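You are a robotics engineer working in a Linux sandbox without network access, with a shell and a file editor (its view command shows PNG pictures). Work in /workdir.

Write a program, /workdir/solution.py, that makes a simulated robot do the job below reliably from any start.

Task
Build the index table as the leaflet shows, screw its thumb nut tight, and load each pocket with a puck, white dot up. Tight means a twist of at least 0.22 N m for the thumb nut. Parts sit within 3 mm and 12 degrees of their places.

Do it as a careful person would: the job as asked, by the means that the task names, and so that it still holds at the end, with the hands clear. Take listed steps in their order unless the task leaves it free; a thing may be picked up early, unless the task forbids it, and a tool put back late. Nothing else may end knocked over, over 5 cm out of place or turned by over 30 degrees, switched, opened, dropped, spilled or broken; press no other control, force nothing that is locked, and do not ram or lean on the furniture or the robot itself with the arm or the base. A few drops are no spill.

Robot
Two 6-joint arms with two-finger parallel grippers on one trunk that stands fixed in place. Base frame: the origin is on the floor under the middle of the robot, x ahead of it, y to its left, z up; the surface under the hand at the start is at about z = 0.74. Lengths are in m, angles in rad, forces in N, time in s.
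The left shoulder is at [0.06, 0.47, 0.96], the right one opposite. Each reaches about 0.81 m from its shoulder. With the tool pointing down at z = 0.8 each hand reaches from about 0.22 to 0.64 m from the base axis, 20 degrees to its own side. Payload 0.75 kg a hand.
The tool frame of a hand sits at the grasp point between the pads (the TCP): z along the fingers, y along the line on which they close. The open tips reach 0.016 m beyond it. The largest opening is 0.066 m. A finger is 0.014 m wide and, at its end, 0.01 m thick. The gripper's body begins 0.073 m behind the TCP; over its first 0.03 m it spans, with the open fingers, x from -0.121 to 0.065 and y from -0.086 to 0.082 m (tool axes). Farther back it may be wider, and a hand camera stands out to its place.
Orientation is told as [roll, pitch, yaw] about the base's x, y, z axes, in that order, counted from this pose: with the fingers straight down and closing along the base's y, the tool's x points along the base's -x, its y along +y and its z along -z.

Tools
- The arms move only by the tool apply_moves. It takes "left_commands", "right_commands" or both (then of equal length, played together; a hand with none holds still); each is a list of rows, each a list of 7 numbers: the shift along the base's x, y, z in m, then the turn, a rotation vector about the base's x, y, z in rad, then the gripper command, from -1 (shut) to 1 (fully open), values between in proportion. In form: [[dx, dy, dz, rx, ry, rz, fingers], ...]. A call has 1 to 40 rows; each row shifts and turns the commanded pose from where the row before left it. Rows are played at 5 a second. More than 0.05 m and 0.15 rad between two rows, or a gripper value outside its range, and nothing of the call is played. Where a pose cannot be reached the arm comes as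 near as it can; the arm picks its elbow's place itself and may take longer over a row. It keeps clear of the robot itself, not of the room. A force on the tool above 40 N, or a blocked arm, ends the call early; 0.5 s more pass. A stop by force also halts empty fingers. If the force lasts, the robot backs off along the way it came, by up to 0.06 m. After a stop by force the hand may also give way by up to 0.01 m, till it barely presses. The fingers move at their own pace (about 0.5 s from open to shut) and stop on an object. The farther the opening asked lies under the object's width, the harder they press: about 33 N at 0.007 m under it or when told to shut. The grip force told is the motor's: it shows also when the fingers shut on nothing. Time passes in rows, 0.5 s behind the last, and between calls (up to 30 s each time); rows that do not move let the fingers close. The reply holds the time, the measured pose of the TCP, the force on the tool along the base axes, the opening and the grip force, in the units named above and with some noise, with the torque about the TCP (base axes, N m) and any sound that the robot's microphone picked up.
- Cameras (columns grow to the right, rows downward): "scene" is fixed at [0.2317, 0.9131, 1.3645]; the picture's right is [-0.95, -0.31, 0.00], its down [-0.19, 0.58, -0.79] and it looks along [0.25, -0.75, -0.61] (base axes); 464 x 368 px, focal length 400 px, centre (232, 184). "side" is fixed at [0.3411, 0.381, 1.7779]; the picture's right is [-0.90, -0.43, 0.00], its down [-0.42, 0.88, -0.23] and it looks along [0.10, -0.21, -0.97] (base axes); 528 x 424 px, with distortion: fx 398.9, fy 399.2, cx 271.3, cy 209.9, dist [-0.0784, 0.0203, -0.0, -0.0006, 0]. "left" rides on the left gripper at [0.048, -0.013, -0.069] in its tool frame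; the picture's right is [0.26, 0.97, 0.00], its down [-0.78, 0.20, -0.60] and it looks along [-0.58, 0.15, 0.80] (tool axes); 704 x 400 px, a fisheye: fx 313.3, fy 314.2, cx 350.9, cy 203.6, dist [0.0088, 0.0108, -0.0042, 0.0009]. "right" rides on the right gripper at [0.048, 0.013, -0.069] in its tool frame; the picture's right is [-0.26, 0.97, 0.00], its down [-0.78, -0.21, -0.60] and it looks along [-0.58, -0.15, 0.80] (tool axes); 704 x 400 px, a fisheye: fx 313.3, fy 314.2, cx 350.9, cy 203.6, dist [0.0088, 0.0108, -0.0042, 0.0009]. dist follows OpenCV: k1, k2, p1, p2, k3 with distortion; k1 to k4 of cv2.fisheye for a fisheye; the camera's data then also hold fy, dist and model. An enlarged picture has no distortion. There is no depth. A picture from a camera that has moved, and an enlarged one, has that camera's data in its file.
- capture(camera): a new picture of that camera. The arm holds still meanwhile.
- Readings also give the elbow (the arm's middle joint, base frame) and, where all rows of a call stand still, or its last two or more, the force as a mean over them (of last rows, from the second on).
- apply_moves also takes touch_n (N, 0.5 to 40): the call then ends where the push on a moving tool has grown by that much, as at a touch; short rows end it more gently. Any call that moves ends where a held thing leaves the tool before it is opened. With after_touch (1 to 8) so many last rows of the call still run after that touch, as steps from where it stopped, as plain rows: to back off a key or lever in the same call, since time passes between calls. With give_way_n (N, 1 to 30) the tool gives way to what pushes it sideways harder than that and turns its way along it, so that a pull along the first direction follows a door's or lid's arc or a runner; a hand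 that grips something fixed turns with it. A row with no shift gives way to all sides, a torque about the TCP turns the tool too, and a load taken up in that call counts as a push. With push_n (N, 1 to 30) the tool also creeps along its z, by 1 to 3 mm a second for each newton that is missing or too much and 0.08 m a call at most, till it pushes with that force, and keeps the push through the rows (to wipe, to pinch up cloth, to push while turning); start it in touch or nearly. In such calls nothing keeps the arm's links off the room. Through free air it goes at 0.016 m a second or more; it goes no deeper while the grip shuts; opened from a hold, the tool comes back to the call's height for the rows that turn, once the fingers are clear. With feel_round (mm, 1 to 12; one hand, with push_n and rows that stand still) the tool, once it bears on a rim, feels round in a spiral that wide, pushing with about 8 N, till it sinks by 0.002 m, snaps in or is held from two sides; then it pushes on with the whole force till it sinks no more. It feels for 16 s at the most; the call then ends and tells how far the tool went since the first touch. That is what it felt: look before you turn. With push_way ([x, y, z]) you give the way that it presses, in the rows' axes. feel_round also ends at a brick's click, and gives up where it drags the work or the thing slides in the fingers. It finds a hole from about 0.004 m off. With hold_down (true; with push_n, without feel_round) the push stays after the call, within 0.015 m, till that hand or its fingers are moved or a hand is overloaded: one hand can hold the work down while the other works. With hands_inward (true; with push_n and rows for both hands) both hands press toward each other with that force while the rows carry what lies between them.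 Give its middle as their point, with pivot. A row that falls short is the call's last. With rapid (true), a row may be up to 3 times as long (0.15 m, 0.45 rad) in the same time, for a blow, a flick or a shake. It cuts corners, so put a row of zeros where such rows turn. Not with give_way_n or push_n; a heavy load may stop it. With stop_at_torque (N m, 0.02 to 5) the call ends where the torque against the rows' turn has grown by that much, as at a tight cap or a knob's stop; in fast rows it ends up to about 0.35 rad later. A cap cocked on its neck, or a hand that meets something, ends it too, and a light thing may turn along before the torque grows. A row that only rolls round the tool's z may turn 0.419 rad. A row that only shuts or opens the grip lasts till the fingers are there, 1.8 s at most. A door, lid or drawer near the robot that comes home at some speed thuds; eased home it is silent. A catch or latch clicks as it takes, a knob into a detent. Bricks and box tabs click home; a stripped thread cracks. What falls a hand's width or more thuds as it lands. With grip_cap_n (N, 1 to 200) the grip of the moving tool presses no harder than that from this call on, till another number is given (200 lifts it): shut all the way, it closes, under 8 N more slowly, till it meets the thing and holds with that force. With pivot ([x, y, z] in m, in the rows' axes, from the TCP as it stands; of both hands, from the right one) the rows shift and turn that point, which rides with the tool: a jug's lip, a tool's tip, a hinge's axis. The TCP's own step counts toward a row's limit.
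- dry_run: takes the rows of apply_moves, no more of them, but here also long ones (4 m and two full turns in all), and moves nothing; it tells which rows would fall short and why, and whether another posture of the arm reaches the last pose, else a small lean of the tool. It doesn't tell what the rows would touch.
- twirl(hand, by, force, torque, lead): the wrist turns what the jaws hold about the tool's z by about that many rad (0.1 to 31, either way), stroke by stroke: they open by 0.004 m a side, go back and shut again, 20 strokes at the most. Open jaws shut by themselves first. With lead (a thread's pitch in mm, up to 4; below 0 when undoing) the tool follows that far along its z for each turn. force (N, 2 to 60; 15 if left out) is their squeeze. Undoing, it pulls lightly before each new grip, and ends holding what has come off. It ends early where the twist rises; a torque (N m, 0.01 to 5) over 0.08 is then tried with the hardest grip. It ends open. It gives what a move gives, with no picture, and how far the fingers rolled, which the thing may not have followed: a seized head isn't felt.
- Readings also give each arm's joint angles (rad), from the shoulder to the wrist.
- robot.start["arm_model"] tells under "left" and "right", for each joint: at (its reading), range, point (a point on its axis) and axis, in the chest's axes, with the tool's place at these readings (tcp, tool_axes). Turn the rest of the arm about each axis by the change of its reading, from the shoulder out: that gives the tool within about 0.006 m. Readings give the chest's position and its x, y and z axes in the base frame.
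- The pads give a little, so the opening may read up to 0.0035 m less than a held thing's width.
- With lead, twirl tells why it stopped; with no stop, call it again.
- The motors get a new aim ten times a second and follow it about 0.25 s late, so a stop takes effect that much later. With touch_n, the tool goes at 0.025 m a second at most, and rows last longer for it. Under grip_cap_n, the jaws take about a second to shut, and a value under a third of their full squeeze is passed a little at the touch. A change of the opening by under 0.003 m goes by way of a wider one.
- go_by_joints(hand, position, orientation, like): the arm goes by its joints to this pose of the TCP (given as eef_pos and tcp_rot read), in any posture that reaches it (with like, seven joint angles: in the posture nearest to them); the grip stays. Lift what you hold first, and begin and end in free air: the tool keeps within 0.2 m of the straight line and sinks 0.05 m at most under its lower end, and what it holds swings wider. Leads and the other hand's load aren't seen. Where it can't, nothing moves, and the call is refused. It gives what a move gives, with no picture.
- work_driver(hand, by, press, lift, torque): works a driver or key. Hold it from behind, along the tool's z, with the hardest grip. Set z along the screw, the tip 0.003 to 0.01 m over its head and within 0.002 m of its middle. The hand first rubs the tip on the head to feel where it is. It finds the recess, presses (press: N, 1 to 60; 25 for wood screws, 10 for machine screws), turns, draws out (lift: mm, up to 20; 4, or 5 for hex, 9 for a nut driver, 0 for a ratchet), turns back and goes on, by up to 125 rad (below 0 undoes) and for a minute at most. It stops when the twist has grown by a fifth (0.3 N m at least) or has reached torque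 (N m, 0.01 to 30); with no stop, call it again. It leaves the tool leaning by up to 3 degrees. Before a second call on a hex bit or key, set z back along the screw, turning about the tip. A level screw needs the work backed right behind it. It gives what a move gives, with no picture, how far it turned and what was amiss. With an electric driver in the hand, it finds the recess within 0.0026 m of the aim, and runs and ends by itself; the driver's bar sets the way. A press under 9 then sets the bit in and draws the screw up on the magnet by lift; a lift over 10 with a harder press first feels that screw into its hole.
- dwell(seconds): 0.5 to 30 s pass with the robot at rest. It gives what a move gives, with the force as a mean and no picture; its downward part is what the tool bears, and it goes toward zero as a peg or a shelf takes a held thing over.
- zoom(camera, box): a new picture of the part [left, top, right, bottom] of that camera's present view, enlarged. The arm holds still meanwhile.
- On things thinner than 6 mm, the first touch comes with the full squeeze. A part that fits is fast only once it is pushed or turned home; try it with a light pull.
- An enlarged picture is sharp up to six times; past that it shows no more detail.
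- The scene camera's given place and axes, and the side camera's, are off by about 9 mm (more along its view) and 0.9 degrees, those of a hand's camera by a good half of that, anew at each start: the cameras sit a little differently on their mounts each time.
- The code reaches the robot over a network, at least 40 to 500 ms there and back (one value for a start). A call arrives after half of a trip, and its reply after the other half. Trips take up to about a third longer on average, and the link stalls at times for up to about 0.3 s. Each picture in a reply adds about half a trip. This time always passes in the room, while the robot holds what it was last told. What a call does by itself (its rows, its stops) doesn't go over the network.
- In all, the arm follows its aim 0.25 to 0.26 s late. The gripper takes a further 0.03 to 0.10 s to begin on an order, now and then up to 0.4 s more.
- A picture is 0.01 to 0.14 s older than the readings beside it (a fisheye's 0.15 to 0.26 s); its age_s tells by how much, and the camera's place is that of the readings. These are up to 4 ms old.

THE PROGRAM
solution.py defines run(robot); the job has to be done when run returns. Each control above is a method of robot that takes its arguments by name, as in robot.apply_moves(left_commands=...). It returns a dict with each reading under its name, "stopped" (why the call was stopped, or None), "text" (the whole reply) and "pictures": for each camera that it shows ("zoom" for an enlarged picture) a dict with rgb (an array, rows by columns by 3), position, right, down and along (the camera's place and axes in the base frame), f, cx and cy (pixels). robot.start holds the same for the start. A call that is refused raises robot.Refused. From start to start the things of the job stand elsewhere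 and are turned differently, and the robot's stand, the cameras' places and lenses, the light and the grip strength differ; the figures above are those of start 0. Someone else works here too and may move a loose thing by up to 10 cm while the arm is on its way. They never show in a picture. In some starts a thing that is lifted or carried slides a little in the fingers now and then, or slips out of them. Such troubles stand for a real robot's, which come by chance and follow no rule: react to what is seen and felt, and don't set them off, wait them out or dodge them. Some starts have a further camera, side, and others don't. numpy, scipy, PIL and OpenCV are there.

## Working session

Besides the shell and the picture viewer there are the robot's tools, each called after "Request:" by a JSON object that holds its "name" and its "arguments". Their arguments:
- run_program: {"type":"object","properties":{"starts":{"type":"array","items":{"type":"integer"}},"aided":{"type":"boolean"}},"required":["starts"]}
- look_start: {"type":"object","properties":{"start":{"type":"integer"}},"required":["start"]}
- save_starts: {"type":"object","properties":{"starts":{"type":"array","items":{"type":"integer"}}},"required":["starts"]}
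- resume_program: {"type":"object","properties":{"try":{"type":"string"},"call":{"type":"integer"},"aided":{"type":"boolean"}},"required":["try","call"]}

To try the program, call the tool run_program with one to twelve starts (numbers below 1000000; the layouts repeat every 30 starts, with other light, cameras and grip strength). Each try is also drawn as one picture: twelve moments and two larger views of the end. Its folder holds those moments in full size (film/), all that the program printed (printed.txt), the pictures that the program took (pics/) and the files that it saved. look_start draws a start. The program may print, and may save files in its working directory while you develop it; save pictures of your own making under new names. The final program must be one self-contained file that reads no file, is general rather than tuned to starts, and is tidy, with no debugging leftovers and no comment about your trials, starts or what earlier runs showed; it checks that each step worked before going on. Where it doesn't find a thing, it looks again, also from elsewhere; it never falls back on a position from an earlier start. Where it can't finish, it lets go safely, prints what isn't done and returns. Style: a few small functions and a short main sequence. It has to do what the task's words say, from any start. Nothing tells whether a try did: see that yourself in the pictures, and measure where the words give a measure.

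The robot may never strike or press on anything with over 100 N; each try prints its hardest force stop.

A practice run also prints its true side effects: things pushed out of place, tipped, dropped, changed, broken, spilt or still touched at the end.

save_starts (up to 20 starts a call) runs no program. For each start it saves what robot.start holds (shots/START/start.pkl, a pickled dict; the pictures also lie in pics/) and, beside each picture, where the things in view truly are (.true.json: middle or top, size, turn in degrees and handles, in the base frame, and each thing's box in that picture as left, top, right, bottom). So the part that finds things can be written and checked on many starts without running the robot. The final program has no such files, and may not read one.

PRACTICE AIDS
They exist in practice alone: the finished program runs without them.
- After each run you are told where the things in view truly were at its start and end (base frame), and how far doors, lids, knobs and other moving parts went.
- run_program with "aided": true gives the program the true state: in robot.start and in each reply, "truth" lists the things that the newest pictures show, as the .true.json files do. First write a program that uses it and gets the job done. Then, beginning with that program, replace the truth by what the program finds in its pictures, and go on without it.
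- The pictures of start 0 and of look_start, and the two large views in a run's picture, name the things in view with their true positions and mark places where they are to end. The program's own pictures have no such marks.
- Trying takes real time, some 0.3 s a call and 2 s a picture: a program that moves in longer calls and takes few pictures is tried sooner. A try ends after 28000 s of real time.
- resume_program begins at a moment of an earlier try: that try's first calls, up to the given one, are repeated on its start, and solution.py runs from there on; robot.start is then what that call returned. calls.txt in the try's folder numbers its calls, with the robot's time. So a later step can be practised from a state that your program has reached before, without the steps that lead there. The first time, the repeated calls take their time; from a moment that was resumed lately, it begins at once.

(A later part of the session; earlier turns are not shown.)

```bash
cd /workdir; cat src/a_math.py src/b_shapes.py src/c_vision.py
```

```text
"""Builds the index table, tightens its thumb nut and loads its four pockets.

Each arm first calibrates itself and its hand camera on the table's base. Parts are found by colour,
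measured by fitting their edges in enlarged pictures, and measured again in the hand and in place.
"""
import functools
import itertools
import math
from dataclasses import dataclass, replace

import cv2
import numpy as np
from scipy.optimize import least_squares
from scipy.spatial import KDTree
from scipy.spatial.transform import Rotation

TABLE = 0.74
UP = np.array([0.0, 0.0, 1.0])
TURN = 2 * np.pi


class Trouble(Exception):
    """A step that did not work."""


# ---------------------------------------------------------------- poses

def rotation(vector):
    return cv2.Rodrigues(np.array(vector, float))[0]


def rotvec(matrix):
    return Rotation.from_matrix(matrix[:3, :3]).as_rotvec()


def pose(position=(0, 0, 0), matrix=np.eye(3)):
    result = np.zeros((4, 4))
    result[:3, :3], result[:3, 3], result[3, 3] = matrix[:3, :3], position, 1
    return result


def spin(angle):
    c, s = math.cos(angle), math.sin(angle)
    return np.array([[c, -s, 0, 0], [s, c, 0, 0], [0, 0, 1, 0], [0, 0, 0, 1]])


def pitch(angle):
    c, s = math.cos(angle), math.sin(angle)
    return np.array([[c, 0, s, 0], [0, 1, 0, 0], [-s, 0, c, 0], [0, 0, 0, 1]])


def upright(x, y, z, yaw=0.0):
    return pose((x, y, z), spin(yaw))


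def raised(frame, height):
    return pose(height * UP) @ frame


def nudged(frame, step):
    """The frame shifted by step[:3] and turned about its own origin by step[3:]."""
    return pose(frame[:3, 3] + step[:3], rotation(step[3:]) @ frame[:3, :3])


def difference(frame, other):
    """The step that nudges other onto frame."""
    return np.r_[frame[:3, 3] - other[:3, 3], rotvec(frame[:3, :3] @ other[:3, :3].T)]


def inverse(frame):
    return pose(-frame[:3, 3] @ frame[:3, :3], frame[:3, :3].T)


def apply(frame, points):
    return np.asarray(points, float) @ frame[:3, :3].T + frame[:3, 3]


def length(vector):
    return np.linalg.norm(vector, axis=-1)


def unit(vector):
    return vector / (length(vector)[..., None] + 1e-12)


def wrap(angle, period=TURN):
    return (angle + period / 2) % period - period / 2


def yaw_of(frame):
    """The turn about the vertical that is left when the frame's tilt is taken out."""
    return np.arctan2(frame[1, 0] - frame[0, 1], frame[0, 0] + frame[1, 1])


def tilt_of(frame):
    return np.arccos(np.clip(frame[2, 2], -1, 1))


def apart(frame, other):
    return length(frame[:2, 3] - other[:2, 3])


def facing(azimuth, lean):
    """Tool orientation: fingers down, leaning toward the azimuth, closing on a level line."""
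    return spin(azimuth) @ pitch(np.pi - lean)


def swung(swing, azimuth):
    """Tool orientation: fingers down at that azimuth, then turned by a level rotation vector."""
    return pose(matrix=rotation(swing)) @ facing(azimuth, 0)


# ---------------------------------------------------------------- kinematics

ELBOW, FOREARM, HAND = np.array([0.05955, 0, 0.3]), 0.3, 0.1997
UPPER_ARM, CROOK = length(ELBOW), np.arctan2(ELBOW[0], ELBOW[2])
LOWEST = np.array([-2.9, -1.7, 0.1, -2.9, 0.15, -2.95])
HIGHEST = np.array([2.9, 1.2, 3.0, 2.9, 2.15, 2.95])


def links(shoulder, q):
    """The frames of the six joints and of the tool."""
    steps = [pose(shoulder, spin(q[0])), pitch(q[1]), pose(ELBOW, pitch(q[2])),
             pose(FOREARM * UP, spin(q[3])), pitch(q[4]), spin(q[5]), pose(HAND * UP)]
    return list(itertools.accumulate(steps, np.matmul))


def forward(shoulder, q):
    return links(shoulder, q)[-1]


def jacobian(shoulder, q, point):
    frames = links(shoulder, q)[:6]
    axes = np.array([frame[:3, k] for frame, k in zip(frames, (2, 1, 1, 2, 1, 2))])
    return np.vstack([np.cross(axes, [point - frame[:3, 3] for frame in frames]).T, axes.T])


def wrist_of(tool):
    return tool[:3, 3] - HAND * tool[:3, 2]


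def backward(shoulder, tool):
    """Joint angles for a tool pose, elbow up; the arm is stretched where the pose is too far."""
    x, y, z = wrist_of(tool) - shoulder
    reach, waist = math.hypot(x, y), math.atan2(y, x)
    bend = math.acos(min((reach ** 2 + z ** 2 - UPPER_ARM ** 2 - FOREARM ** 2) / (2 * UPPER_ARM * FOREARM), 1))
    upper = math.atan2(reach, z) - math.atan2(FOREARM * math.sin(bend), UPPER_ARM + FOREARM * math.cos(bend))
    w = (spin(waist) @ pitch(upper + bend)).T @ tool
    return np.array([waist, upper - CROOK, bend + CROOK, math.atan2(w[1, 2], w[0, 2]),
                     math.atan2(math.hypot(w[0, 2], w[1, 2]), w[2, 2]), math.atan2(w[2, 1], -w[2, 0])])


# ---------------------------------------------------------------- shapes
# An edge is a row of nine numbers: a point, its tangent, and a direction from which it can be seen.

TOP, OUTSIDE, BEVEL, BELOW = (0, 1), (1, 0), (1, 1), (0.3, -1)


def curve(points, z, seen=TOP):
    """Edges along a level line of points that runs anticlockwise round the material."""
    points = np.asarray(points, float)
    middle, along = (points[1:] + points[:-1]) / 2, unit(np.diff(points, axis=0))
    one = np.ones(len(middle))
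    return np.c_[middle, z * one, along, 0 * one, seen[0] * along[:, 1], -seen[0] * along[:, 0], seen[1] * one]


def arc(radius, centre=(0, 0), start=0.0, end=TURN, count=48):
    angles = np.linspace(start, end, count + 1)
    return np.add(centre, radius * np.c_[np.cos(angles), np.sin(angles)])


def ring(radius, z, seen=TOP, centre=(0, 0), count=48):
    return curve(arc(radius, centre, count=count), z, seen)


def path(corners, step=0.002):
    corners = np.array(corners, float)
    sides = [np.linspace(a, b, int(length(b - a) / step) + 1, endpoint=False) for a, b in zip(corners, corners[1:])]
    return np.vstack(sides + [corners[-1]])


def rings(*profile):
    """Rings for (radius, z) or (radius, z, seen) in millimetres."""
    return np.vstack([ring(r / 1000, z / 1000, *seen, count=int(np.clip(3 * r, 20, 72))) for r, z, *seen in profile])


def box(x0, x1, y0, y1, z, seen=TOP, step=0.002):
    return curve(path([(x0, y0), (x1, y0), (x1, y1), (x0, y1), (x0, y0)], step), z, seen)


def riser(x, y, z0, z1, seen, step=0.002):
    heights = np.arange(z0 + step / 2, z1, step)
    return np.array([[x, y, z, 0, 0, 1, *seen] for z in heights]).reshape(-1, 9)


def placed(frame, edges):
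    return np.c_[apply(frame, edges[:, :3]), edges[:, 3:6] @ frame[:3, :3].T, edges[:, 6:] @ frame[:3, :3].T]


def fourfold(*edges):
    return np.vstack([placed(spin(k * TURN / 4), np.vstack(edges)) for k in range(4)])


class Shape:
    """Fixed edges and upright cylinders (x, y, radius, bottom, top); cores hide edges but have no outline."""

    def __init__(self, edges, cylinders=(), cores=()):
        self.edges, self.cylinders, self.solids = np.vstack(edges), cylinders, [*cylinders, *cores]

    def seen_from(self, eye):
        edges = [self.edges]
        for x, y, radius, bottom, top in self.cylinders:
            away = eye[:2] - (x, y)
            half = np.arccos(min(radius / length(away), 1))
            for angle in np.arctan2(away[1], away[0]) + np.array([-half, half]) if half else ():
                edges.append(riser(x + radius * np.cos(angle), y + radius * np.sin(angle), bottom, top, unit(eye)))
        edges = np.vstack(edges)
        sight = eye - edges[:, :3]
        seen = (unit(sight) * edges[:, 6:]).sum(1) > 0.05
        rise = np.where(abs(sight[:, 2]) < 1e-6, 1e-6, sight[:, 2])
        for x, y, radius, bottom, top in self.solids:
            offset = edges[:, :2] - (x, y)
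            nearest = -(offset * sight[:, :2]).sum(1) / (length(sight[:, :2]) ** 2 + 1e-12)
            enters, leaves = np.sort([np.maximum((z - edges[:, 2]) / rise, 0) for z in (bottom, top)], 0)
            nearest = np.clip(nearest, enters, leaves)
            seen &= (leaves < 1e-4) | (length(offset + nearest[:, None] * sight[:, :2]) > radius - 3e-4)
        return edges[seen]


# ---------------------------------------------------------------- pictures

FINGER = np.array([(-0.0018, 0, 0.0151), (0.008, 0, 0.0151), (-0.0018, 0.002, 0.0151), (0.008, 0.002, 0.0151),
                   (-0.027, 0.007, -0.055), (0.022, 0.007, -0.055), (-0.027, 0.032, -0.055), (0.022, 0.032, -0.055)])


def project(lens, points):
    """Pixels of points that are given in the camera's frame."""
    if lens.get('model') == 'fisheye':
        angle = np.arctan2(length(points[..., :2]), points[..., 2])
        angle = angle * np.polyval([*lens['dist'][::-1], 1], np.minimum(angle, 1.5) ** 2)
        flat = unit(points[..., :2]) * angle[..., None]
    else:
        flat = points[..., :2] / np.maximum(points[..., 2:], 1e-3)
    return flat * [lens['f'], lens.get('fy', lens['f'])] + [lens['cx'], lens['cy']]


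class View:
    """A picture from a hand's camera, with the arm's joint angles and opening at that moment."""

    def __init__(self, arm, picture, with_fingers=False):
        self.arm, self.gap, self.lens, self.rgb = arm, arm.gap, picture, picture['rgb']
        self.focus = np.array([picture['f'], picture.get('fy', picture['f'])])
        self.centre = np.array([picture['cx'], picture['cy']])
        axes = Rotation.from_matrix(np.c_[picture['right'], picture['down'], picture['along']]).as_matrix()
        self.joints = backward(arm.shoulder, pose(picture['position'], axes) @ inverse(arm.given_mount))
        smooth = cv2.GaussianBlur(self.rgb.astype(np.float32), (0, 0), 1.1)
        total = smooth.sum(2, keepdims=True) + 45
        self.features = np.concatenate([np.log(total), 1.5 * smooth / total], 2)
        self.free = np.ones(total.shape[:2], np.uint8) if with_fingers else self.beside_fingers(arm.gap)

    def tool(self):
        return forward(self.arm.shoulder, self.joints + self.arm.offsets)

    def camera(self):
        return self.tool() @ self.arm.mount

    def project(self, points):
        return project(self.lens, points)

    def beside_fingers(self, gap, margin=0.0006):
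        """Ones where the picture is not hidden by the fingers."""
        free = np.ones(self.rgb.shape[:2], np.uint8)
        corners = np.vstack([FINGER + margin * np.array(s) for s in itertools.product((-1, 1), repeat=3)])
        if self.lens.get('model') == 'fisheye':
            rows, columns = np.indices(free.shape)
            free[np.hypot(columns - self.centre[0], rows - self.centre[1]) > 1.05 * self.focus[0]] = 0
        for side in (-1, 1):
            points = apply(inverse(self.arm.mount), (corners + [0, gap / 2, 0]) * [1, side, 1])
            pixels = self.project(points)
            cv2.fillConvexPoly(free, cv2.convexHull(np.clip(pixels, -3e4, 3e4).astype(np.int32)), 0)
        return free

    def sample(self, image, pixels):
        pixels = np.atleast_2d(np.clip(pixels, -9, 9999)).astype(np.float32)
        return cv2.remap(image, pixels[..., 0], pixels[..., 1], cv2.INTER_LINEAR)

    def outline(self, shape, frame, masked=True):
        """Where the shape's edges lie in the picture: points (camera frame), pixels and normals."""
        edges = placed(frame, shape.seen_from(inverse(frame)[:3, 3]))
        pixels = self.project(edges[:, :3])
        normals = unit(self.project(edges[:, :3] + 1e-5 * edges[:, 3:6]) - pixels)[:, ::-1] * [1, -1]
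        keep = ((pixels > 4) & (pixels < np.array(self.free.shape[::-1]) - 5)).all(1)
        if masked and keep.any():
            keep &= self.sample(self.free, pixels[None])[0] > 0
        return edges[keep, :3], pixels[keep], normals[keep]

    def edge_offsets(self, pixels, normals, reach):
        """Edges along each normal: their distances and steepnesses."""
        steps = np.arange(-reach - 2, reach + 2.5)
        along = normals[:, None, ::-1] * [1, -1]
        line = pixels[:, None] + steps[None, :, None] * normals[:, None]
        profile = sum(self.sample(self.features, line + k * along) for k in (-1.5, 0, 1.5)) / 3
        slope = length(profile[:, 2:] - profile[:, :-2]) / 2
        before, here, after = slope[:, :-2], slope[:, 1:-1], slope[:, 2:]
        peak = (here >= before) & (here > after)
        shift = np.where(peak, 0.5 * (before - after) / np.minimum(before - 2 * here + after, -1e-9), 0)
        return steps[2:-2] + shift, peak * here

    def directions(self, shrink):
        """A small picture of edge directions, as doubled angles."""
        small = cv2.resize(self.features, None, fx=1 / shrink, fy=1 / shrink, interpolation=cv2.INTER_AREA)
        field = ((cv2.Sobel(small, -1, 1, 0) + 1j * cv2.Sobel(small, -1, 0, 1)) ** 2).sum(2) / 64
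        field *= cv2.resize(cv2.erode(self.free, np.ones((9, 9))), field.shape[::-1]) / (abs(field) + 0.03 ** 2)
        return cv2.GaussianBlur(np.dstack([field.real, field.imag]).astype(np.float32), (0, 0), 0.8)


def slide(view, shape, frames, reach, shrink=4):
    """Slides each frame (camera frame) across the picture to where its edges fit best; the best first."""
    margin = int(reach * view.focus[0] / length(frames[0][:3, 3]) / shrink) + 1
    field = view.directions(shrink)
    padded = cv2.copyMakeBorder(field, margin, margin, margin, margin, cv2.BORDER_CONSTANT)
    results = []
    for frame in frames:
        _, pixels, normals = view.outline(shape, frame, masked=False)
        if len(pixels) < 10:
            continue
        template = np.zeros_like(field)
        columns, rows = np.minimum((pixels / shrink).astype(int), np.array(field.shape[1::-1]) - 1).T
        np.add.at(template, (rows, columns), np.c_[normals[:, 0] ** 2 - normals[:, 1] ** 2, 2 * normals.prod(1)])
        _, score, _, best = cv2.minMaxLoc(cv2.matchTemplate(padded, template, cv2.TM_CCORR))
        middle = np.median(pixels, 0) - view.centre
        old, new = (unit(np.r_[p / view.focus, 1]) for p in (middle, middle + shrink * (np.array(best) - margin)))
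        results.append((score / len(pixels), pose(matrix=rotation(np.cross(old, new))) @ frame))
    return [frame for _, frame in sorted(results, key=lambda result: -result[0])]


def edge_pull(view, camera, shape, frame, width, masked=True):
    """How the picture's edges pull on the frame: weighted normal equations, and each edge's match."""
    points, pixels, normals = view.outline(shape, inverse(camera) @ frame, masked)
    if len(points) < 8:
        return np.zeros((6, 6)), np.zeros(6), np.zeros(8)
    offsets, steepness = view.edge_offsets(pixels, normals, int(3 * width) + 1)
    nearness = np.exp(-0.5 * (offsets / width) ** 2)
    likely = nearness * steepness ** 2 / (steepness ** 2 + 0.06 ** 2)
    target = offsets[np.arange(len(points)), likely.argmax(1)]
    weight = likely.max(1) / (likely.max(1) + 0.1) / (1 + width) ** 2 * min(1, 100 / len(points))
    match = (nearness * steepness ** 2 / (steepness ** 2 + 0.012 ** 2)).max(1)
    push = normals * view.focus / points[:, 2:]
    push = np.c_[push, -(push * points[:, :2]).sum(1) / points[:, 2]] @ camera[:3, :3].T
    slopes = np.c_[push, np.cross(apply(camera, points) - frame[:3, 3], push)]
    return slopes.T @ (slopes * weight[:, None]), slopes.T @ (weight * target), match


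def refine(sights, shape, frame, prior, spread, widths=(6, 4, 3, 2, 1.5), masked=True, pivot=(0, 0, 0)):
    """Fits a frame to the edges in (view, camera pose) pairs; returns it, its match and its information.

    The spread tells how far the pivot, a point of the shape, may shift and turn from the prior.
    """
    lever = np.eye(6)
    lever[:3, 3:] = np.cross(np.eye(3), prior[:3, :3] @ pivot).T
    stiffness = lever.T @ np.diag(1 / np.square(spread)) @ lever
    for width in np.repeat(widths, 3):
        pulls = [edge_pull(view, camera, shape, frame, width, masked) for view, camera in sights]
        information = sum(pull[0] for pull in pulls)
        force = sum(pull[1] for pull in pulls) + stiffness @ difference(prior, frame)
        frame = nudged(frame, np.linalg.solve(information + stiffness, force))
    return frame, np.concatenate([pull[2] for pull in pulls]).mean(), information
```

```bash
cd /workdir; cat src/d_models.py src/e_arm.py
```

```text
# ---------------------------------------------------------------- the things of the job
# The base's frame lies on the table under the housing, with x toward the motor's shaft.
# A part's frame lies in the middle of its underside.

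SCREWS = [(x, y) for x in (-0.063, 0.093) for y in (-0.058, 0.073)]
MARKS = Shape([box(-0.03, 0.06, -0.065, -0.047, 0.012, step=0.003),
               *[ring(0.00215, 0.0147, centre=screw, count=16) for screw in SCREWS]])
BASE = Shape([MARKS.edges, box(-0.075, 0.105, -0.07, 0.085, 0.0115, step=0.008), rings((17.8, 35.5), (23.5, 36.2))],
             [(0, 0, 0.0237, 0.012, 0.035)])
POCKET = 0.0557 * np.sqrt([0.5, 0.5])


def finger_shape(gap):
    lines = [((-0.0018, 0, 0.0151), (0.008, 0, 0.0151)), ((-0.0018, 0, 0.0151), (-0.0145, 0.0035, -0.02)),
             ((0.008, 0.002, 0.0151), (0.0121, 0.0107, -0.005))]
    edges = []
    for line, side in itertools.product(lines, (-1, 1)):
        a, b = np.add(line, [0, gap / 2, 0]) * [1, side, 1]
        edges += [[*point, *unit(b - a), 0, 0, -1] for point in np.linspace(a, b, 22)[1:-1]]
    return Shape(edges)


def crank_shape():
    body = arc(0.0259, start=0.77, end=TURN - 0.77)
    hollow = arc(0.0361, (0.05, 0), np.pi + 0.52, np.pi - 0.52, 16)
    arm = np.vstack([path([(0.024, -0.0091), (0.0355, -0.0075)])[:-1], arc(0.0075, (0.0355, 0), -1.57, 1.57, 12),
                     path([(0.0355, 0.0075), (0.024, 0.0091)])[1:]])
    hole = np.vstack([arc(0.0052, start=0.9, end=TURN - 0.9, count=16), path([(0.0032, -0.003), (0.0032, 0.003)], 0.001)])
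    return Shape([curve(body, 0.014), curve(body, 0.0003, OUTSIDE), curve(hollow, 0.014), curve(arm, 0.0053),
                  ring(0.0029, 0.0133, centre=(0.0355, 0), count=14), rings((10.2, 27.5)), curve(hole, 0.0275)],
                 [(0, 0, 0.0102, 0.014, 0.0275)], [(-0.004, 0, 0.018, 0, 0.014)])


def cross_shape():
    slot = [path([(0.0355, -0.0032), (0.015, -0.0032)]), path([(0.015, 0.0032), (0.0355, 0.0032)])]
    tips = [arc(0.0356, start=a, end=a + 0.155, count=3) for a in (0.09, -0.245)]
    hollow = arc(0.0266, (0.0354, 0.0354), -1.6, -3.11, 20)
    quarter = [curve(line, 0.008) for line in (*slot, *tips, hollow)] + [curve(hollow, 0.0003, OUTSIDE)]
    return Shape([fourfold(*quarter), rings((12.6, 21.8)), box(-0.0063, 0.0063, -0.0063, 0.0063, 0.0218)],
                 [(0, 0, 0.0126, 0.008, 0.0218)])


def spindle_shape():
    corner = [riser(0.006, 0.006, 0.028, 0.0915, seen, 0.003) for seen in ((1, 0, 0), (0, 1, 0))]
    flat = [curve(path([(half, -half), (half, half)], 0.0015), z, seen)
            for half, z, seen in ((0.006, 0.028, OUTSIDE), (0.006, 0.0915, (1, 0.6)), (0.0045, 0.094, OUTSIDE))]
    turned = rings((7.5, 1, OUTSIDE), (10.5, 24.3, OUTSIDE), (10.4, 28), (4, 109.5, (1, 1.3)), (3, 111),
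                   (10.5, 27.7, BELOW), (4, 109.5, BELOW))
    return Shape([fourfold(*corner, *flat), turned],
                 [(0, 0, 0.0039, 0.094, 0.1095), (0, 0, 0.0105, 0.024, 0.028), (0, 0, 0.0075, 0.001, 0.024)],
                 [(0, 0, 0.006, 0.028, 0.0915)])


def turned_shape(radius, height, *profile):
    return Shape([rings(*profile)], [(0, 0, radius, 0, height)])


@dataclass(eq=False)
class Kind:
    """A kind of part. Its bulk is a few upright cylinders (x, radius, height); the last one is gripped."""
    name: str
    shape: Shape
    colour: str
    face: tuple          # inner and outer radius and height of a ring that shows the colour
    bulk: list
    tips: float          # how far over the underside the fingertips end
    period: float = 0    # the turn after which it looks the same; 0 if round
    count: int = 1

    def __post_init__(self):
        self.radius = max(x + radius for x, radius, _ in self.bulk)
        self.width, self.height = 2 * self.bulk[-1][1], self.bulk[-1][2]


BEARING = Kind('ball bearing', turned_shape(0.0175, 0.0103, (14.2, 10.8), (10.2, 10.7), (8.3, 11), (7.6, 10),
                                            (17.5, 10.3, BEVEL), (17.5, 0.6, OUTSIDE)),
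               'red', (0.0112, 0.0132, 0.0107), [(0, 0.0175, 0.011)], 0.0045)
SPINDLE = Kind('spindle', spindle_shape(), None, None, [(0, 0.0105, 0.028), (0, 0.006, 0.111)], 0.07, TURN / 4)
CRANK = Kind('drive crank', crank_shape(), 'green', (0.007, 0.016, 0.02),
             [(0, 0.026, 0.014), (0.0355, 0.0075, 0.0135), (0, 0.0102, 0.0275)], 0.0165, TURN)
CROSS = Kind('geneva cross', cross_shape(), 'yellow', (0.01, 0.02, 0.015),
             [(0, 0.0356, 0.008), (0, 0.0126, 0.022)], 0.011, TURN / 4)
SLEEVE = Kind('spacer sleeve', turned_shape(0.014, 0.0155, (9.8, 16), (8.8, 15), (13.5, 16), (14, 15.5, BEVEL),
                                            (14, 0.5, OUTSIDE)),
              'black', (0.0105, 0.013, 0.016), [(0, 0.014, 0.016)], 0.004)
DISC = Kind('index disc', Shape([rings((83.5, 12), (83.5, 0.3, OUTSIDE), (18.1, 28)),
                                 fourfold(ring(0.02, 0.012, centre=POCKET, count=32)),
                                 box(-0.0063, 0.0063, -0.0063, 0.0063, 0.028)], [(0, 0, 0.018, 0.012, 0.028)]),
            'red', (0.04, 0.08, 0.012), [(0, 0.0835, 0.012), (0, 0.018, 0.028)], 0.015, TURN / 4)
WASHER = Kind('clamp washer', turned_shape(0.017, 0.0075, (5.3, 8), (4.3, 7), (16.5, 8), (17, 7.5, BEVEL), (17, 0.5, OUTSIDE)),
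              'blue', (0.007, 0.015, 0.008), [(0, 0.017, 0.008)], 0.0015)
NUT = Kind('thumb nut', Shape([rings((4.3, 19.3), (5, 20), (17.5, 20))], [(0, 0, 0.0178, 0.008, 0.019)]),
           'black', (0.006, 0.016, 0.02), [(0, 0.018, 0.02)], 0.005)
PUCK = Kind('work puck', turned_shape(0.019, 0.018, (9, 19.1), (18, 19), (19, 18, BEVEL), (19, 1, OUTSIDE)),
            'black', (0.0105, 0.017, 0.019), [(0, 0.019, 0.019)], 0.009, count=4)
KINDS = (BEARING, SPINDLE, CRANK, CROSS, SLEEVE, DISC, WASHER, NUT, PUCK)
SOCKET_FLOOR, THREAD_START, NUT_ON_THREAD, NUT_SEATED = 0.008, 0.094, 0.1268, 0.119
BOARD = Kind('peg board', Shape([box(-0.167, 0.032, -0.035, 0.035, 0.007, step=0.005), rings((13.6, 27), (13.6, 7, OUTSIDE)),
                                 placed(pose(SOCKET_FLOOR * UP), SPINDLE.shape.edges)],
                                [(0, 0, 0.0136, 0.007, 0.027)], [(0, 0, 0.006, 0.027, 0.1)]), None, None, [(0, 0, 0)], 0)
# Slopes of a lying spindle, and the heights of its middle: on the table, and with an end or both on something low.
SPINDLE_RESTS = [(0.07, 0.0086), (0.18, 0.0125), (0.28, 0.016), (-0.05, 0.012), (-0.15, 0.015), (0.07, 0.018)]


def lying(point, heading, slope=0.07, height=0.0086):
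    """The frame of a spindle that lies on a flat, with its middle over a point and its thread toward the heading."""
    return upright(*point[:2], TABLE + height, heading) @ pitch(TURN / 4 + slope) @ pose(-SPINDLE.height / 2 * UP)


def is_lying(frame):
    return tilt_of(frame) > 1


def at_rest(frame):
    """A measured frame without what is likely to be error: a slight tilt, or the roll and depth of a lying spindle."""
    if is_lying(frame):
        middle, slope = apply(frame, SPINDLE.height / 2 * UP), tilt_of(frame) - TURN / 4
        least = max(0.0105 - 0.0275 * slope, 0.006 + 0.036 * slope)
        return lying(middle, np.arctan2(frame[1, 2], frame[0, 2]), slope, max(middle[2] - TABLE, least))
    return upright(*frame[:3, 3], yaw_of(frame)) if tilt_of(frame) < 0.025 else frame


@dataclass(eq=False)
class Thing:
    kind: Kind
    frame: np.ndarray
    fitted: bool = False

    def on_table(self):
        return self.frame[2, 3] < TABLE + 0.007 and tilt_of(self.frame) < 0.1

# ---------------------------------------------------------------- the arms

OPEN = 0.066
STIFFNESS = np.array([40, 100, 110, 30, 55, 11])
# The ranges in x, y and z of the fingers' rail, the camera, and the wrist with the housing behind it.
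HAND_BOXES = np.array([[(-0.036, 0.04), (-0.086, 0.086), (-0.11, -0.07)], [(0, 0.067), (-0.03, 0.03), (-0.09, -0.066)],
                       [(-0.121, 0.045), (-0.04, 0.04), (-0.23, -0.088)]])
HAND_CORNERS = np.vstack([list(itertools.product(*ranges)) for ranges in HAND_BOXES])


def near_trunk(tool):
    """Whether a low hand is closer to the robot's body than the robot lets it go."""
    if tool[0, 3] > 0.45 or tool[2, 3] > 0.88:
        return False
    return apply(tool, HAND_CORNERS)[:, 0].min() < 0.175 or apply(tool, -0.09 * UP)[0] < 0.265


class Arm:
    """One arm, moved in true poses: its calibration and the give and friction of its joints are allowed for."""

    def __init__(self, robot, side):
        sign = 1 if side == 'left' else -1
        axes = [[0.2562 * sign, -0.7765, -0.5755], [0.9666, 0.206 * sign, 0.1525 * sign], [-0.001, -0.5955, 0.8034]]
        self.robot, self.side, self.sign = robot, side, sign
        self.shoulder = np.array([0.06, 0.47 * sign, 0.96])
        self.given_mount = pose([0.0477, -0.0122 * sign, -0.0698], Rotation.from_matrix(axes).as_matrix())
        self.mount, self.offsets = self.given_mount, np.zeros(6)
        self.trim, self.opening = np.zeros(6), OPEN
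        self.lens = robot.start['pictures'][side]
        self.read(robot.start)
        self.aim = self.joints + self.lag(self.joints)

    def read(self, reply):
        axes = Rotation.from_euler('xyz', reply[self.side + '_tcp_rot']).as_matrix() @ np.diag([-1, 1, -1])
        self.joints = backward(self.shoulder, pose(reply[self.side + '_eef_pos'], axes))
        self.gap, self.reply = reply[self.side + '_finger_gap'], reply

    def tool(self):
        return forward(self.shoulder, self.joints + self.offsets)

    def push(self):
        """The upward force on the tool, with the joints' friction in it."""
        return self.reply[self.side + '_contact_force'][2]

    def twist(self):
        """The torque of the roll joint, told as a clockwise torque about the upright."""
        along = forward(self.shoulder, self.joints)[:3, 2]
        return np.dot(self.reply[self.side + '_wrist_torque'], along) / along[2]

    def bearing_to(self, point):
        return np.arctan2(point[1] - self.shoulder[1], point[0] - self.shoulder[0])

    def reaches(self, tool, limit=0.588):
        if length(wrist_of(tool) - self.shoulder) > limit or near_trunk(tool):
            return False
        q = backward(self.shoulder, tool)
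        return (q > LOWEST).all() and (q < HIGHEST).all()

    def lifted(self, tool, height):
        """The tool raised to at least that height; drawn in and unbent where it would be out of reach."""
        tool = raised(tool, max(0, height - tool[2, 3]))
        wrist = wrist_of(tool) - self.shoulder
        excess = length(wrist[:2]) - np.sqrt(max(0.595 ** 2 - wrist[2] ** 2, 0))
        tool = pose(np.r_[-max(excess, 0) * unit(wrist[:2]), 0]) @ tool
        return forward(self.shoulder, np.clip(backward(self.shoulder, tool), LOWEST + 0.02, HIGHEST - 0.02))

    def lag(self, q, way=0):
        """How far the command must lie ahead of each joint, against weight and, on its way, against friction."""
        reach = UPPER_ARM * np.sin(q[1] + CROOK) + FOREARM * np.sin(q[1] + q[2]) - 0.26
        weight = np.array([0, -0.0105 - 0.048 * reach, -0.011, 0, 0, 0])
        friction = np.array([0.0035, 0.006 + 0.02 * reach, 0.005, 0.001, 0.001, 0.003])
        return weight + friction * way + self.trim

    def rows(self, start, end):
        """As few rows as may lead from one joint aim to another."""
        for count in range(2, 200):
            tools = [forward(self.shoulder, q) for q in np.linspace(start, end, count)]
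            steps = np.array([difference(b, a) for a, b in zip(tools, tools[1:])])
            if length(steps[:, :3]).max() < 0.047 and length(steps[:, 3:]).max() < 0.14:
                break
        return [[*step, 2 * self.opening / OPEN - 1] for step in steps.tolist()]

    def play(self, aims, **options):
        """Sends joint aims as rows."""
        rows = [row for start, end in zip([self.aim, *aims], aims) for row in self.rows(start, end)]
        self.aim = aims[-1]
        for first in range(0, len(rows), 40):
            self.read(self.robot.apply_moves(**{self.side + '_commands': rows[first:first + 40]}, **options))
            if self.reply['stopped'] or any('out of reach' in name for name in self.reply):
                self.trim = np.zeros(6)
                self.aim = self.joints + self.lag(self.joints)
                raise Trouble(f"the {self.side} arm ended its move early: {self.reply['stopped'] or 'out of reach'}")

    def drive(self, goals, touching=False, force=0.0, rest=True, **options):
        """Moves through joint angles, pressing down with a force. In free air, what the lag model missed is allowed for."""
        if not touching:
            self.trim += self.aim - self.joints - self.lag(self.joints)
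        aims, last, way = [], self.joints, 0
        for q in goals + goals[-1:] * 2 * rest:
            way = np.clip(way + (q - last) / 0.002, -1, 1)
            push = -force * jacobian(self.shoulder, q, forward(self.shoulder, q)[:3, 3])[2] / STIFFNESS
            aims.append(q + self.lag(q, way) + push)
            last = q
        self.play(aims + [last + self.lag(last) + push] * rest, **options)

    def dip(self, depth, touching):
        """Lowers the tool by the shoulder alone."""
        step = np.array([0, depth / length(self.tool()[:2, 3] - self.shoulder[:2]), 0, 0, 0, 0])
        self.drive([self.joints + share * step for share in (0.3, 0.6, 0.85, 1)], touching)

    def skid(self, spot):
        """The heading in which a spot of the tool skids when a dip presses it on something."""
        slopes = jacobian(self.shoulder, self.joints, apply(self.tool(), spot))[:3]
        give = slopes @ (slopes[2] / STIFFNESS)
        x, y, _ = give / give[2] - slopes[:, 1] / slopes[2, 1]
        return np.arctan2(y, x)

    def rub(self):
        """Takes the fingertips round a small spiral and back by the wrist alone, and rolls them to and fro."""
        self.play([self.aim + np.sin(t / 4) * np.array([0, 0, 0, 0.014 * np.cos(t), 0.012 * np.sin(t), 0.06 * np.sin(1.5 * t)])
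                   for t in np.linspace(0, 2 * TURN, 19)[1:]])

    def relax(self):
        """Takes the strain out of the arm, so that it stays where it is when it lets go."""
        self.play([self.joints + self.lag(self.joints)])

    def line(self, start, end, pace=0.03):
        """Tool poses on a straight line, with a gentle start and end."""
        ends = []
        for tool in (start, end):
            waist = self.bearing_to(wrist_of(tool))
            azimuth = waist + wrap(yaw_of(tool @ pitch(np.pi)) - waist)
            ends.append(np.r_[tool[:3, 3], rotvec(tool @ inverse(facing(azimuth, 0))), azimuth])
        step = ends[1] - ends[0]
        times = np.linspace(0, np.pi, int(max(length(step[:3]) / pace, length(step[3:]) / 0.085)) + 2)[1:]
        return [pose(v[:3], swung(v[3:6], v[6])) for v in ends[0] + np.outer(0.5 - 0.5 * np.cos(times), step)]

    def route(self, corners, pace=0.03):
        corners = [self.tool(), *corners]
        return [tool for a, b in zip(corners, corners[1:]) for tool in self.line(a, b, pace)]

    def joints_for(self, tool):
        return backward(self.shoulder, tool) - self.offsets

    def move(self, *corners, pace=0.03, touching=False, force=0.0, **options):
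        self.drive([self.joints_for(tool) for tool in self.route(corners, pace)], touching, force, **options)

    def error_at(self, goal, spot):
        """How far a spot of the tool is from its place at the goal, and how the joints move it."""
        return (difference(goal @ pose(spot), self.tool() @ pose(spot)),
                jacobian(self.shoulder, self.joints + self.offsets, apply(self.tool(), spot)))

    def correction(self, goal, spot, slack, movers, upward):
        """Joint steps toward the goal. Big joints that are within their slack stay, and the movers make up for them."""
        error, slopes = self.error_at(goal, spot)
        step, weights = self.joints_for(goal) - self.joints, np.array([1, 1, upward, 0.03, 0.03, 0.05])
        step[:3] *= abs(step[:3]) > slack
        step[movers] += np.linalg.lstsq(slopes[:, movers] * weights[:, None], (error - slopes @ step) * weights, rcond=None)[0]
        return step

    def settle(self, goal, across, height, spot=(0, 0, 0.012)):
        """Corrects the pose until a spot of the tool is in its place; returns what is left."""
        trim, shifts = self.trim.copy(), []
        for ease in np.linspace(1, 1.7, 10):
            error, _ = self.error_at(goal, spot)
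            if length(error[:2]) < across * ease and abs(error[2]) < height * ease and length(error[3:]) < 0.014 * ease:
                break
            shifts.append(error[:3])
            if len(shifts) > 2 and length(shifts[-1]) > 0.005 and length(shifts[-1] - shifts[-3]) < 0.001:
                self.trim = trim
                self.relax()
                raise Trouble(f'the {self.side} hand is held up')
            slack = np.array([0.003, 0.001, 0.005] if abs(error[2]) > height * ease else [0.004, 0.006, 0.008]) * ease
            step = self.correction(goal, spot, slack, [3, 4, 5], 0.05)
            self.drive([self.joints + step / 2, self.joints + step])
        return error

    def line_up(self, goal, spot, height, across):
        """Sets the arm at a height over the goal, so that a dip takes a spot of the tool there."""
        for ease in np.linspace(1, 1.7, 10):
            error, slopes = self.error_at(goal, spot)
            left, spare = error - slopes[:, 1] * error[2] / slopes[2, 1], -error[2] - height
            if length(left[:2]) < across * ease and length(left[3:]) < 0.014 * ease and -0.002 < spare < 0.004:
                break
            step = self.correction(goal, spot, np.array([0.004, 0, 0.008]) * ease, [1, 3, 4, 5], 1)
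            step[1] += height / slopes[2, 1]
            step[1] *= not -0.003 < step[1] < 0.006
            self.drive([self.joints + step / 2, self.joints + step])
        note('  lined up', left * 1e3, round(spare * 1e3, 1))

    def grip(self, opening, **options):
        self.opening = opening
        self.play([self.aim] * 2, **options)

    def picture(self, take, **options):
        """A view taken while the arm is at rest."""
        for _ in range(4):
            view = View(self, take(), **options)
            moved = length(difference(view.tool(), self.tool())[:3])
            self.joints = view.joints
            if moved < 0.0008:
                break
        return view

    def capture(self):
        return self.picture(lambda: self.robot.capture(camera=self.side)['pictures'][self.side])

    def zoom(self, point, radius, **options):
        """An enlarged view of a ball round a point."""
        seen = apply(inverse(self.tool() @ self.mount), point)
        half = np.clip(self.lens['f'] * np.arctan(radius / length(seen)), 60, 200)
        middle = np.clip(project(self.lens, seen), half, np.array(self.lens['rgb'].shape[1::-1]) - half)
        region = [int(v) for v in (*(middle - half), *(middle + half))]
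        return self.picture(lambda: self.robot.zoom(camera=self.side, box=region)['pictures']['zoom'], **options)

    def view_pose(self, point, distance, sway=(0, 0), turn=0.0):
        """A pose that points at a point from a distance, leaning outward only as far as the reach asks."""
        bearing = self.bearing_to(point)
        for outward in sorted(np.arange(-0.6, 1.3, 0.03), key=abs):
            swing = apply(spin(bearing), [sway[1], -sway[0] - outward, 0])
            tool = pose(point, swung(swing, bearing + turn)) @ pose(-distance * UP)
            if self.reaches(tool, 0.575) and self.reaches(raised(tool, 0.03)):
                return tool
        return None
```

```bash
cd /workdir; cat src/f_finding.py src/g_calib.py
```

```text
# ---------------------------------------------------------------- finding things

HUES = dict(red=(5, 22), yellow=(45, 18), green=(130, 40), blue=(205, 30))
CELL = 0.0015
SPOT_HEIGHT = 0.012


def balanced(view):
    """The picture in shares of the table's own colour, or of a grey as bright as most of the picture."""
    rgb = cv2.GaussianBlur(view.rgb.astype(np.float32), (0, 0), 0.7) + 1
    grey = rgb[(view.free > 0) & (np.ptp(rgb, axis=2) < 0.3 * rgb.max(2)) & (rgb.max(2) > 85)]
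    table = np.median(grey, 0) if len(grey) > 500 else np.full(3, 170, np.float32)
    return rgb / table / max(1, 0.85 * float(np.percentile(rgb.max(2)[view.free > 0], 60) / table.max()))


def shows(colours, name):
    """How clearly balanced colours are the named one, from 0 to 1."""
    hue, saturation, value = np.moveaxis(cv2.cvtColor(colours.astype(np.float32), cv2.COLOR_RGB2HSV), -1, 0)
    if name == 'black':
        return np.clip((0.72 - value) / 0.2, 0, 1) * np.clip((0.55 - saturation) / 0.15, 0, 1)
    if name == 'grey':
        return np.clip((0.93 - value) / 0.15, 0, 1) * (value > 0.4) * (saturation < 0.2)
    middle, width = HUES[name]
    return (abs(wrap(hue - middle, 360)) < width) * np.clip((saturation - 0.1) / 0.2, 0, 1) * (value > 0.25)


def turned_grid(yaw, reach):
    """For the cells of a plan within reach of its middle: how far they lie along and across a heading."""
    steps = np.arange(-int(reach / CELL), int(reach / CELL) + 1) * CELL
    x, y = np.meshgrid(steps, steps, indexing='ij')
    return x * np.cos(yaw) + y * np.sin(yaw), y * np.cos(yaw) - x * np.sin(yaw)


def mean_over(image, mask):
    return cv2.filter2D(image.astype(np.float32), -1, (mask / mask.sum()).astype(np.float32), borderType=cv2.BORDER_CONSTANT)


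class Plan:
    """A view laid flat on a level plane over the table, within bounds (x0, x1, y0, y1)."""

    def __init__(self, view, bounds, height):
        grid = np.meshgrid(np.arange(*bounds[:2], CELL), np.arange(*bounds[2:], CELL), [TABLE + height], indexing='ij')
        self.points, camera = np.concatenate(grid, 2), view.camera()
        pixels = view.project(apply(inverse(camera), self.points))
        self.colours = view.sample(balanced(view), pixels)
        steep = unit(camera[:3, 3] - self.points)[..., 2] > 0.55
        self.known = (view.sample(cv2.erode(view.free, np.ones((5, 5))), pixels) * steep).astype(np.float32)

    def blobs(self, colour, inside, around):
        """How much more the colour shows within one mask than within another, at every point."""
        strength = shows(self.colours, colour) * self.known
        sums = [[mean_over(image, mask) for image in (strength, self.known)] for mask in (inside, around)]
        (within, known), (outside, known_outside) = sums
        return (within / (known + 0.01) - 1.7 * outside / (known_outside + 0.01)) * (known > 0.65) * (known_outside > 0.45)

    def peaks(self, score, least, spacing=0.03):
        tops = (score == cv2.dilate(score, np.ones((int(spacing / CELL) | 1,) * 2))) & (score > least)
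        peaks = []
        for strength, point in sorted(zip(score[tops], self.points[tops]), key=lambda peak: -peak[0]):
            if all(length(point - other) > spacing / 2 for _, other in peaks):
                peaks.append((strength, point))
        return peaks

    def spots(self, colour, radius, least):
        distance = np.hypot(*turned_grid(0, radius + 0.014))
        return self.peaks(self.blobs(colour, distance < radius, abs(distance - radius - 0.009) < 0.004), least, 1.7 * radius)

    def boards(self):
        """Scores and likely middles of the peg board; the best first."""
        found = []
        for yaw in np.radians(np.arange(-180, 0, 7.5)):
            along, across = turned_grid(yaw, 0.12)
            beyond = np.maximum(abs(along) - 0.1, abs(across) - 0.035)
            found += self.peaks(self.blobs('grey', beyond < 0, abs(beyond - 0.01) < 0.006), 0.2, 0.1)[:1]
        return sorted(found, key=lambda board: -board[0])

    def rods(self):
        """Scores and likely middles of a loose spindle: two edges side by side that end where it does."""
        shade = np.log(self.colours.sum(2) + 0.1)
        field = (cv2.Sobel(shade, -1, 0, 1) + 1j * cv2.Sobel(shade, -1, 1, 0)) ** 2 / 64
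        field *= cv2.erode(self.known, np.ones((3, 3))) / (abs(field) + 0.025 ** 2)
        scores = []
        for yaw in np.arange(0, np.pi, 0.07):
            (along, across), edges = turned_grid(yaw, 0.09), -(field * np.exp(-2j * yaw)).real
            sides = [mean_over(edges, (abs(along) < 0.045) & (abs(across - side) < 0.0025)) for side in (-0.0065, 0.0065)]
            ends = [mean_over(edges, (abs(along - end) < 0.012) & (abs(across) < 0.009)) for end in (-0.075, 0.075)]
            scores.append(np.minimum(*sides) - 0.5 * sum(np.maximum(end, 0) for end in ends))
        return self.peaks(np.max(scores, 0), 0.2, 0.06)


def colour_match(view, kind, frame):
    """The share of the part's face that has the right colour; only a puck has a white middle."""
    if kind.colour is None:
        return 1.0
    inner, outer, z = kind.face
    colours, seen = balanced(view), inverse(view.camera()) @ frame
    face = view.project(apply(seen, np.vstack([ring(r, z)[:, :3] for r in np.linspace(inner, outer, 3)])))[None]
    free = view.sample(view.free, face) > 0
    share = shows(view.sample(colours, face), kind.colour)[free].mean() if free.any() else 0
    if kind.colour == 'black':
        dot = view.sample(colours, view.project(apply(seen, ring(0.007, z)[:, :3]))[None])
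        share *= (np.mean(dot.mean(2) > 0.8) > 0.6) == (kind is PUCK)
    return share


def share_in_sight(view, kind, frame):
    """The share of the part's edges that neither the fingers nor the picture's border hide."""
    seen = inverse(view.camera()) @ frame
    return len(view.outline(kind.shape, seen)[0]) / max(len(kind.shape.seen_from(inverse(seen)[:3, 3])), 1)


def fit_part(view, kind, guesses, reach, spread):
    """The best (frame, match) for a part near the guesses."""
    camera, fits = view.camera(), [(guesses[0], 0)]
    for frame in slide(view, kind.shape, [inverse(camera) @ guess for guess in guesses], reach)[:3]:
        frame = camera @ frame
        prior = min(guesses, key=lambda guess: length(difference(guess, frame)[2:] * [10, 1, 1, 1]))
        sight = frame[:3, 3] - camera[:3, 3]
        frame = pose(frame[:3, 3] + sight * (prior[2, 3] - frame[2, 3]) / min(sight[2], -0.02), prior)
        frame, match, _ = refine([(view, camera)], kind.shape, frame, frame, spread)
        doubt = min(1, colour_match(view, kind, frame) / 0.4) * min(1, share_in_sight(view, kind, frame) / 0.7)
        fits.append((frame, match * doubt))
    return max(fits, key=lambda fit: fit[1])


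def identify(view, kinds, point):
    """Which of the kinds stands near the point, and how: (kind, frame, match)."""
    fits = []
    for kind in kinds:
        yaws = np.arange(0, kind.period or 0.1, 0.13)
        guesses = [upright(*(point + z * UP), yaw) for yaw in yaws for z in (-SPOT_HEIGHT, 0.002)]
        fits.append((kind, *fit_part(view, kind, guesses, 0.02, [0.01, 0.01, 0.006, 0.01, 0.01, 0.2])))
    return max(fits, key=lambda fit: fit[2])


def fit_tilted(view, kind, frame):
    """The best (frame, match) for a part that may lean on something."""
    swings = [apply(spin(angle), [tilt, 0, 0]) for tilt in (0.2, 0.45) for angle in np.arange(8) * TURN / 8]
    level = upright(*frame[:2, 3], TABLE + 0.005 if frame[2, 3] < TABLE + 0.05 else frame[2, 3], yaw_of(frame))
    guesses = [nudged(level, np.r_[0, 0, 0, swing]) @ spin(yaw) for swing in [np.zeros(3), *swings]
               for yaw in ((-0.1, 0, 0.1) if kind.period else (0,))]
    return fit_part(view, kind, guesses, 0.012, [0.01, 0.01, 0.008, 0.15, 0.15, 0.2])



def fit_spindle(view, point):
    """The best (frame, match) for a spindle whose middle is seen near a point, lying or standing."""
    eye, spread = view.camera()[:3, 3], [0.01, 0.01, 0.004, 0.06, 0.06, 0.06]
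    guesses = [lying(point, heading, 0.1, 0.011) for heading in np.arange(0, TURN, 0.08)]
    rough, _ = fit_part(view, SPINDLE, guesses, 0.03, spread)
    middle, heading = apply(rough, SPINDLE.height / 2 * UP), np.arctan2(rough[1, 2], rough[0, 2])
    fits = [fit_part(view, SPINDLE, [lying(middle, heading + flip, *rest) for rest in SPINDLE_RESTS], 0.025, spread)
            for flip in (0, np.pi)]
    foot = point + (eye - point) * (TABLE + 0.06 - point[2]) / (eye[2] - point[2])
    guesses = [upright(*foot[:2], TABLE + z, yaw) for z in (0, SOCKET_FLOOR) for yaw in np.arange(0, SPINDLE.period, 0.13)]
    fits.append(fit_part(view, SPINDLE, guesses, 0.03, [0.01, 0.01, 0.004, 0.02, 0.02, 0.2]))
    note('spindle fits', [round(fit[1], 2) for fit in fits])
    return max(fits, key=lambda fit: fit[1])

# ---------------------------------------------------------------- calibration

# Distance, outward and sideways lean, and turn of the hand for the views of the base.
CALIBRATION_VIEWS = [(0.24, 0, 0, 0), (0.2, 0.1, 0.3, 0.5), (0.2, 0.1, -0.3, -0.5), (0.16, 0.55, 0, 0),
                     (0.17, 0, 0, 1.2), (0.13, 0, 0, 0), (0.17, 0, 0, -1.2), (0.32, 0.3, 0, 0),
                     (0.22, 0.3, 0.35, -0.4), (0.22, 0.3, -0.35, 0.4), (0.26, 0, 0, 0.8), (0.26, 0, 0, -0.8)]


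def best_fit(view, shape, guesses, reach, spread, tries=4, masked=True):
    """The best fit (frame in the camera's frame, match, information) from several guesses."""
    fits = [refine([(view, np.eye(4))], shape, frame, frame, spread, masked=masked)
            for frame in slide(view, shape, guesses, reach)[:tries]]
    return max(fits, key=lambda fit: fit[1], default=(guesses[0], 0, np.zeros((6, 6))))


def whitener(information, floor):
    return np.linalg.cholesky(np.linalg.inv(np.linalg.inv(information + np.eye(6)) + np.diag(np.square(floor)))).T


def see_fingers(view):
    """The tool's frame as the camera sees it, from the edges of the open fingers."""
    given = inverse(view.arm.given_mount)
    guesses = [pose(given[:3, 3] * scale, given) for scale in np.arange(0.88, 1.13, 0.02)]
    shape, spread = finger_shape(view.gap), [0.01] * 3 + [0.006] * 3
    fits = [refine([(view, np.eye(4))], shape, frame, pose(frame[:3, 3], given), spread, (10, 6, 4, 3, 2, 1.5), False)
            for frame in slide(view, shape, guesses, 0.014)[:6]]
    return max(fits, key=lambda fit: fit[1])


def see_base(view, base, reach):
    """The base's frame as the camera sees it, if it is within reach of where it is thought to be."""
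    guess = inverse(view.camera()) @ base
    spans = np.linspace(-1, 1, 5) * min(reach / 0.03, 1)
    guesses = [pose(guess[:3, 3] * (1 + 0.08 * a), guess @ spin(0.1 * b)) for a in spans for b in spans]
    spread = [0.02] * 3 + [0.06] * 3
    frame, match, _ = best_fit(view, BASE, guesses, reach, spread)
    frame, marks_match, information = refine([(view, np.eye(4))], MARKS, frame, frame, spread, (3, 2, 1.5, 1))
    return frame, min(match, marks_match), information


def adjust(arms, base, sightings):
    """Fits joint offsets, camera mounts and the base's place to (view, frame, information, is_base) sightings."""
    weights = [whitener(information, [2e-4, 2e-4, 4e-4] + [0.002 if is_base else 0.02] * 3)
               for _, _, information, is_base in sightings]
    spread = np.tile([0.02] * 3 + [0.04] * 3 + [0.005] * 3 + [0.007] * 3, len(arms))

    def errors(x):
        for arm, part in zip(arms, x[3:].reshape(-1, 12)):
            arm.offsets, arm.mount = part[:6], nudged(arm.given_mount, part[6:])
        place = upright(x[0], x[1], TABLE, x[2])
        seen = [inverse(view.camera()) @ place if is_base else inverse(view.arm.mount) for view, _, _, is_base in sightings]
        return np.concatenate([x[3:] / spread] + [weight @ difference(frame, sighting[1])
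                                                  for weight, frame, sighting in zip(weights, seen, sightings)])

    start = np.concatenate([base[:2, 3], [yaw_of(base)]]
                           + [np.r_[arm.offsets, difference(arm.mount, arm.given_mount)] for arm in arms])
    x = least_squares(errors, start, loss='soft_l1', f_scale=2.5, x_scale=1e-3, max_nfev=25).x
    misfits = length(errors(x)[len(spread):].reshape(-1, 6))
    return upright(x[0], x[1], TABLE, x[2]), misfits


def spot_base(cell):
    """Finds the base roughly by its blue housing, and returns the first sighting of it."""
    arm = cell.arms[0]
    for y, x in itertools.product((0.17, 0.32, 0.02), (0.5, 0.42, 0.58)):
        arm.move(arm.view_pose((x, y, TABLE), 0.3))
        for _, point in Plan(arm.capture(), (0.3, 0.75, -0.2, 0.5), 0.03).spots('blue', 0.024, 0.3)[:3]:
            view = arm.zoom(point, 0.14)
            frame, match, information = see_base(view, upright(*point[:2], TABLE, -TURN / 4), 0.03)
            if match > 0.55:
                found = view.camera() @ frame
                return upright(*found[:2, 3], TABLE, yaw_of(found)), (view, frame, information, True)
    raise Trouble('the base was not found')


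def calibrate(cell):
    """Measures each camera against its fingers, then each arm's joint offsets by looking at the base."""
    sightings = []
    for arm in cell.arms:
        cell.use(arm)
        for y in (0.25, 0.1, 0.35):
            arm.move(arm.view_pose((0.42, y * arm.sign - 0.05 * (arm.sign < 0), TABLE), 0.27))
            view = arm.zoom(apply(arm.tool(), 0.005 * UP), 0.06, with_fingers=True)
            frame, match, information = see_fingers(view)
            if match > 0.8:
                break
        arm.mount = inverse(frame)
        sightings.append((view, frame, information, False))
        if cell.base is None:
            cell.base, sighting = spot_base(cell)
            sightings.append(sighting)
        seen = 0
        for distance, outward, sideways, turn in CALIBRATION_VIEWS:
            middle = apply(cell.base, (0.015, 0, 0.012))
            if seen >= 8 or not cell.look_from(arm, arm.view_pose(middle, distance, (outward, sideways), turn)):
                continue
            view = arm.zoom(middle, 0.115 if seen > 1 else 0.14)
            frame, match, information = see_base(view, cell.base, 0.012 if seen > 2 else 0.035)
            if match > 0.5:
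                seen += 1
                sightings.append((view, frame, information, True))
                cell.base, _ = adjust(cell.arms, cell.base, sightings)
        if seen < 4:
            raise Trouble(f'the {arm.side} arm could not be calibrated')
    for k, (view, _, _, is_base) in enumerate(sightings):
        if is_base:
            guess = inverse(view.camera()) @ cell.base
            frame, _, information = refine([(view, np.eye(4))], MARKS, guess, guess, [0.01] * 3 + [0.02] * 3, (3, 2, 1.5, 1))
            sightings[k] = (view, frame, information, True)
    cell.base, misfits = adjust(cell.arms, cell.base, sightings)
    note('calibrated', misfits.round(1))
```

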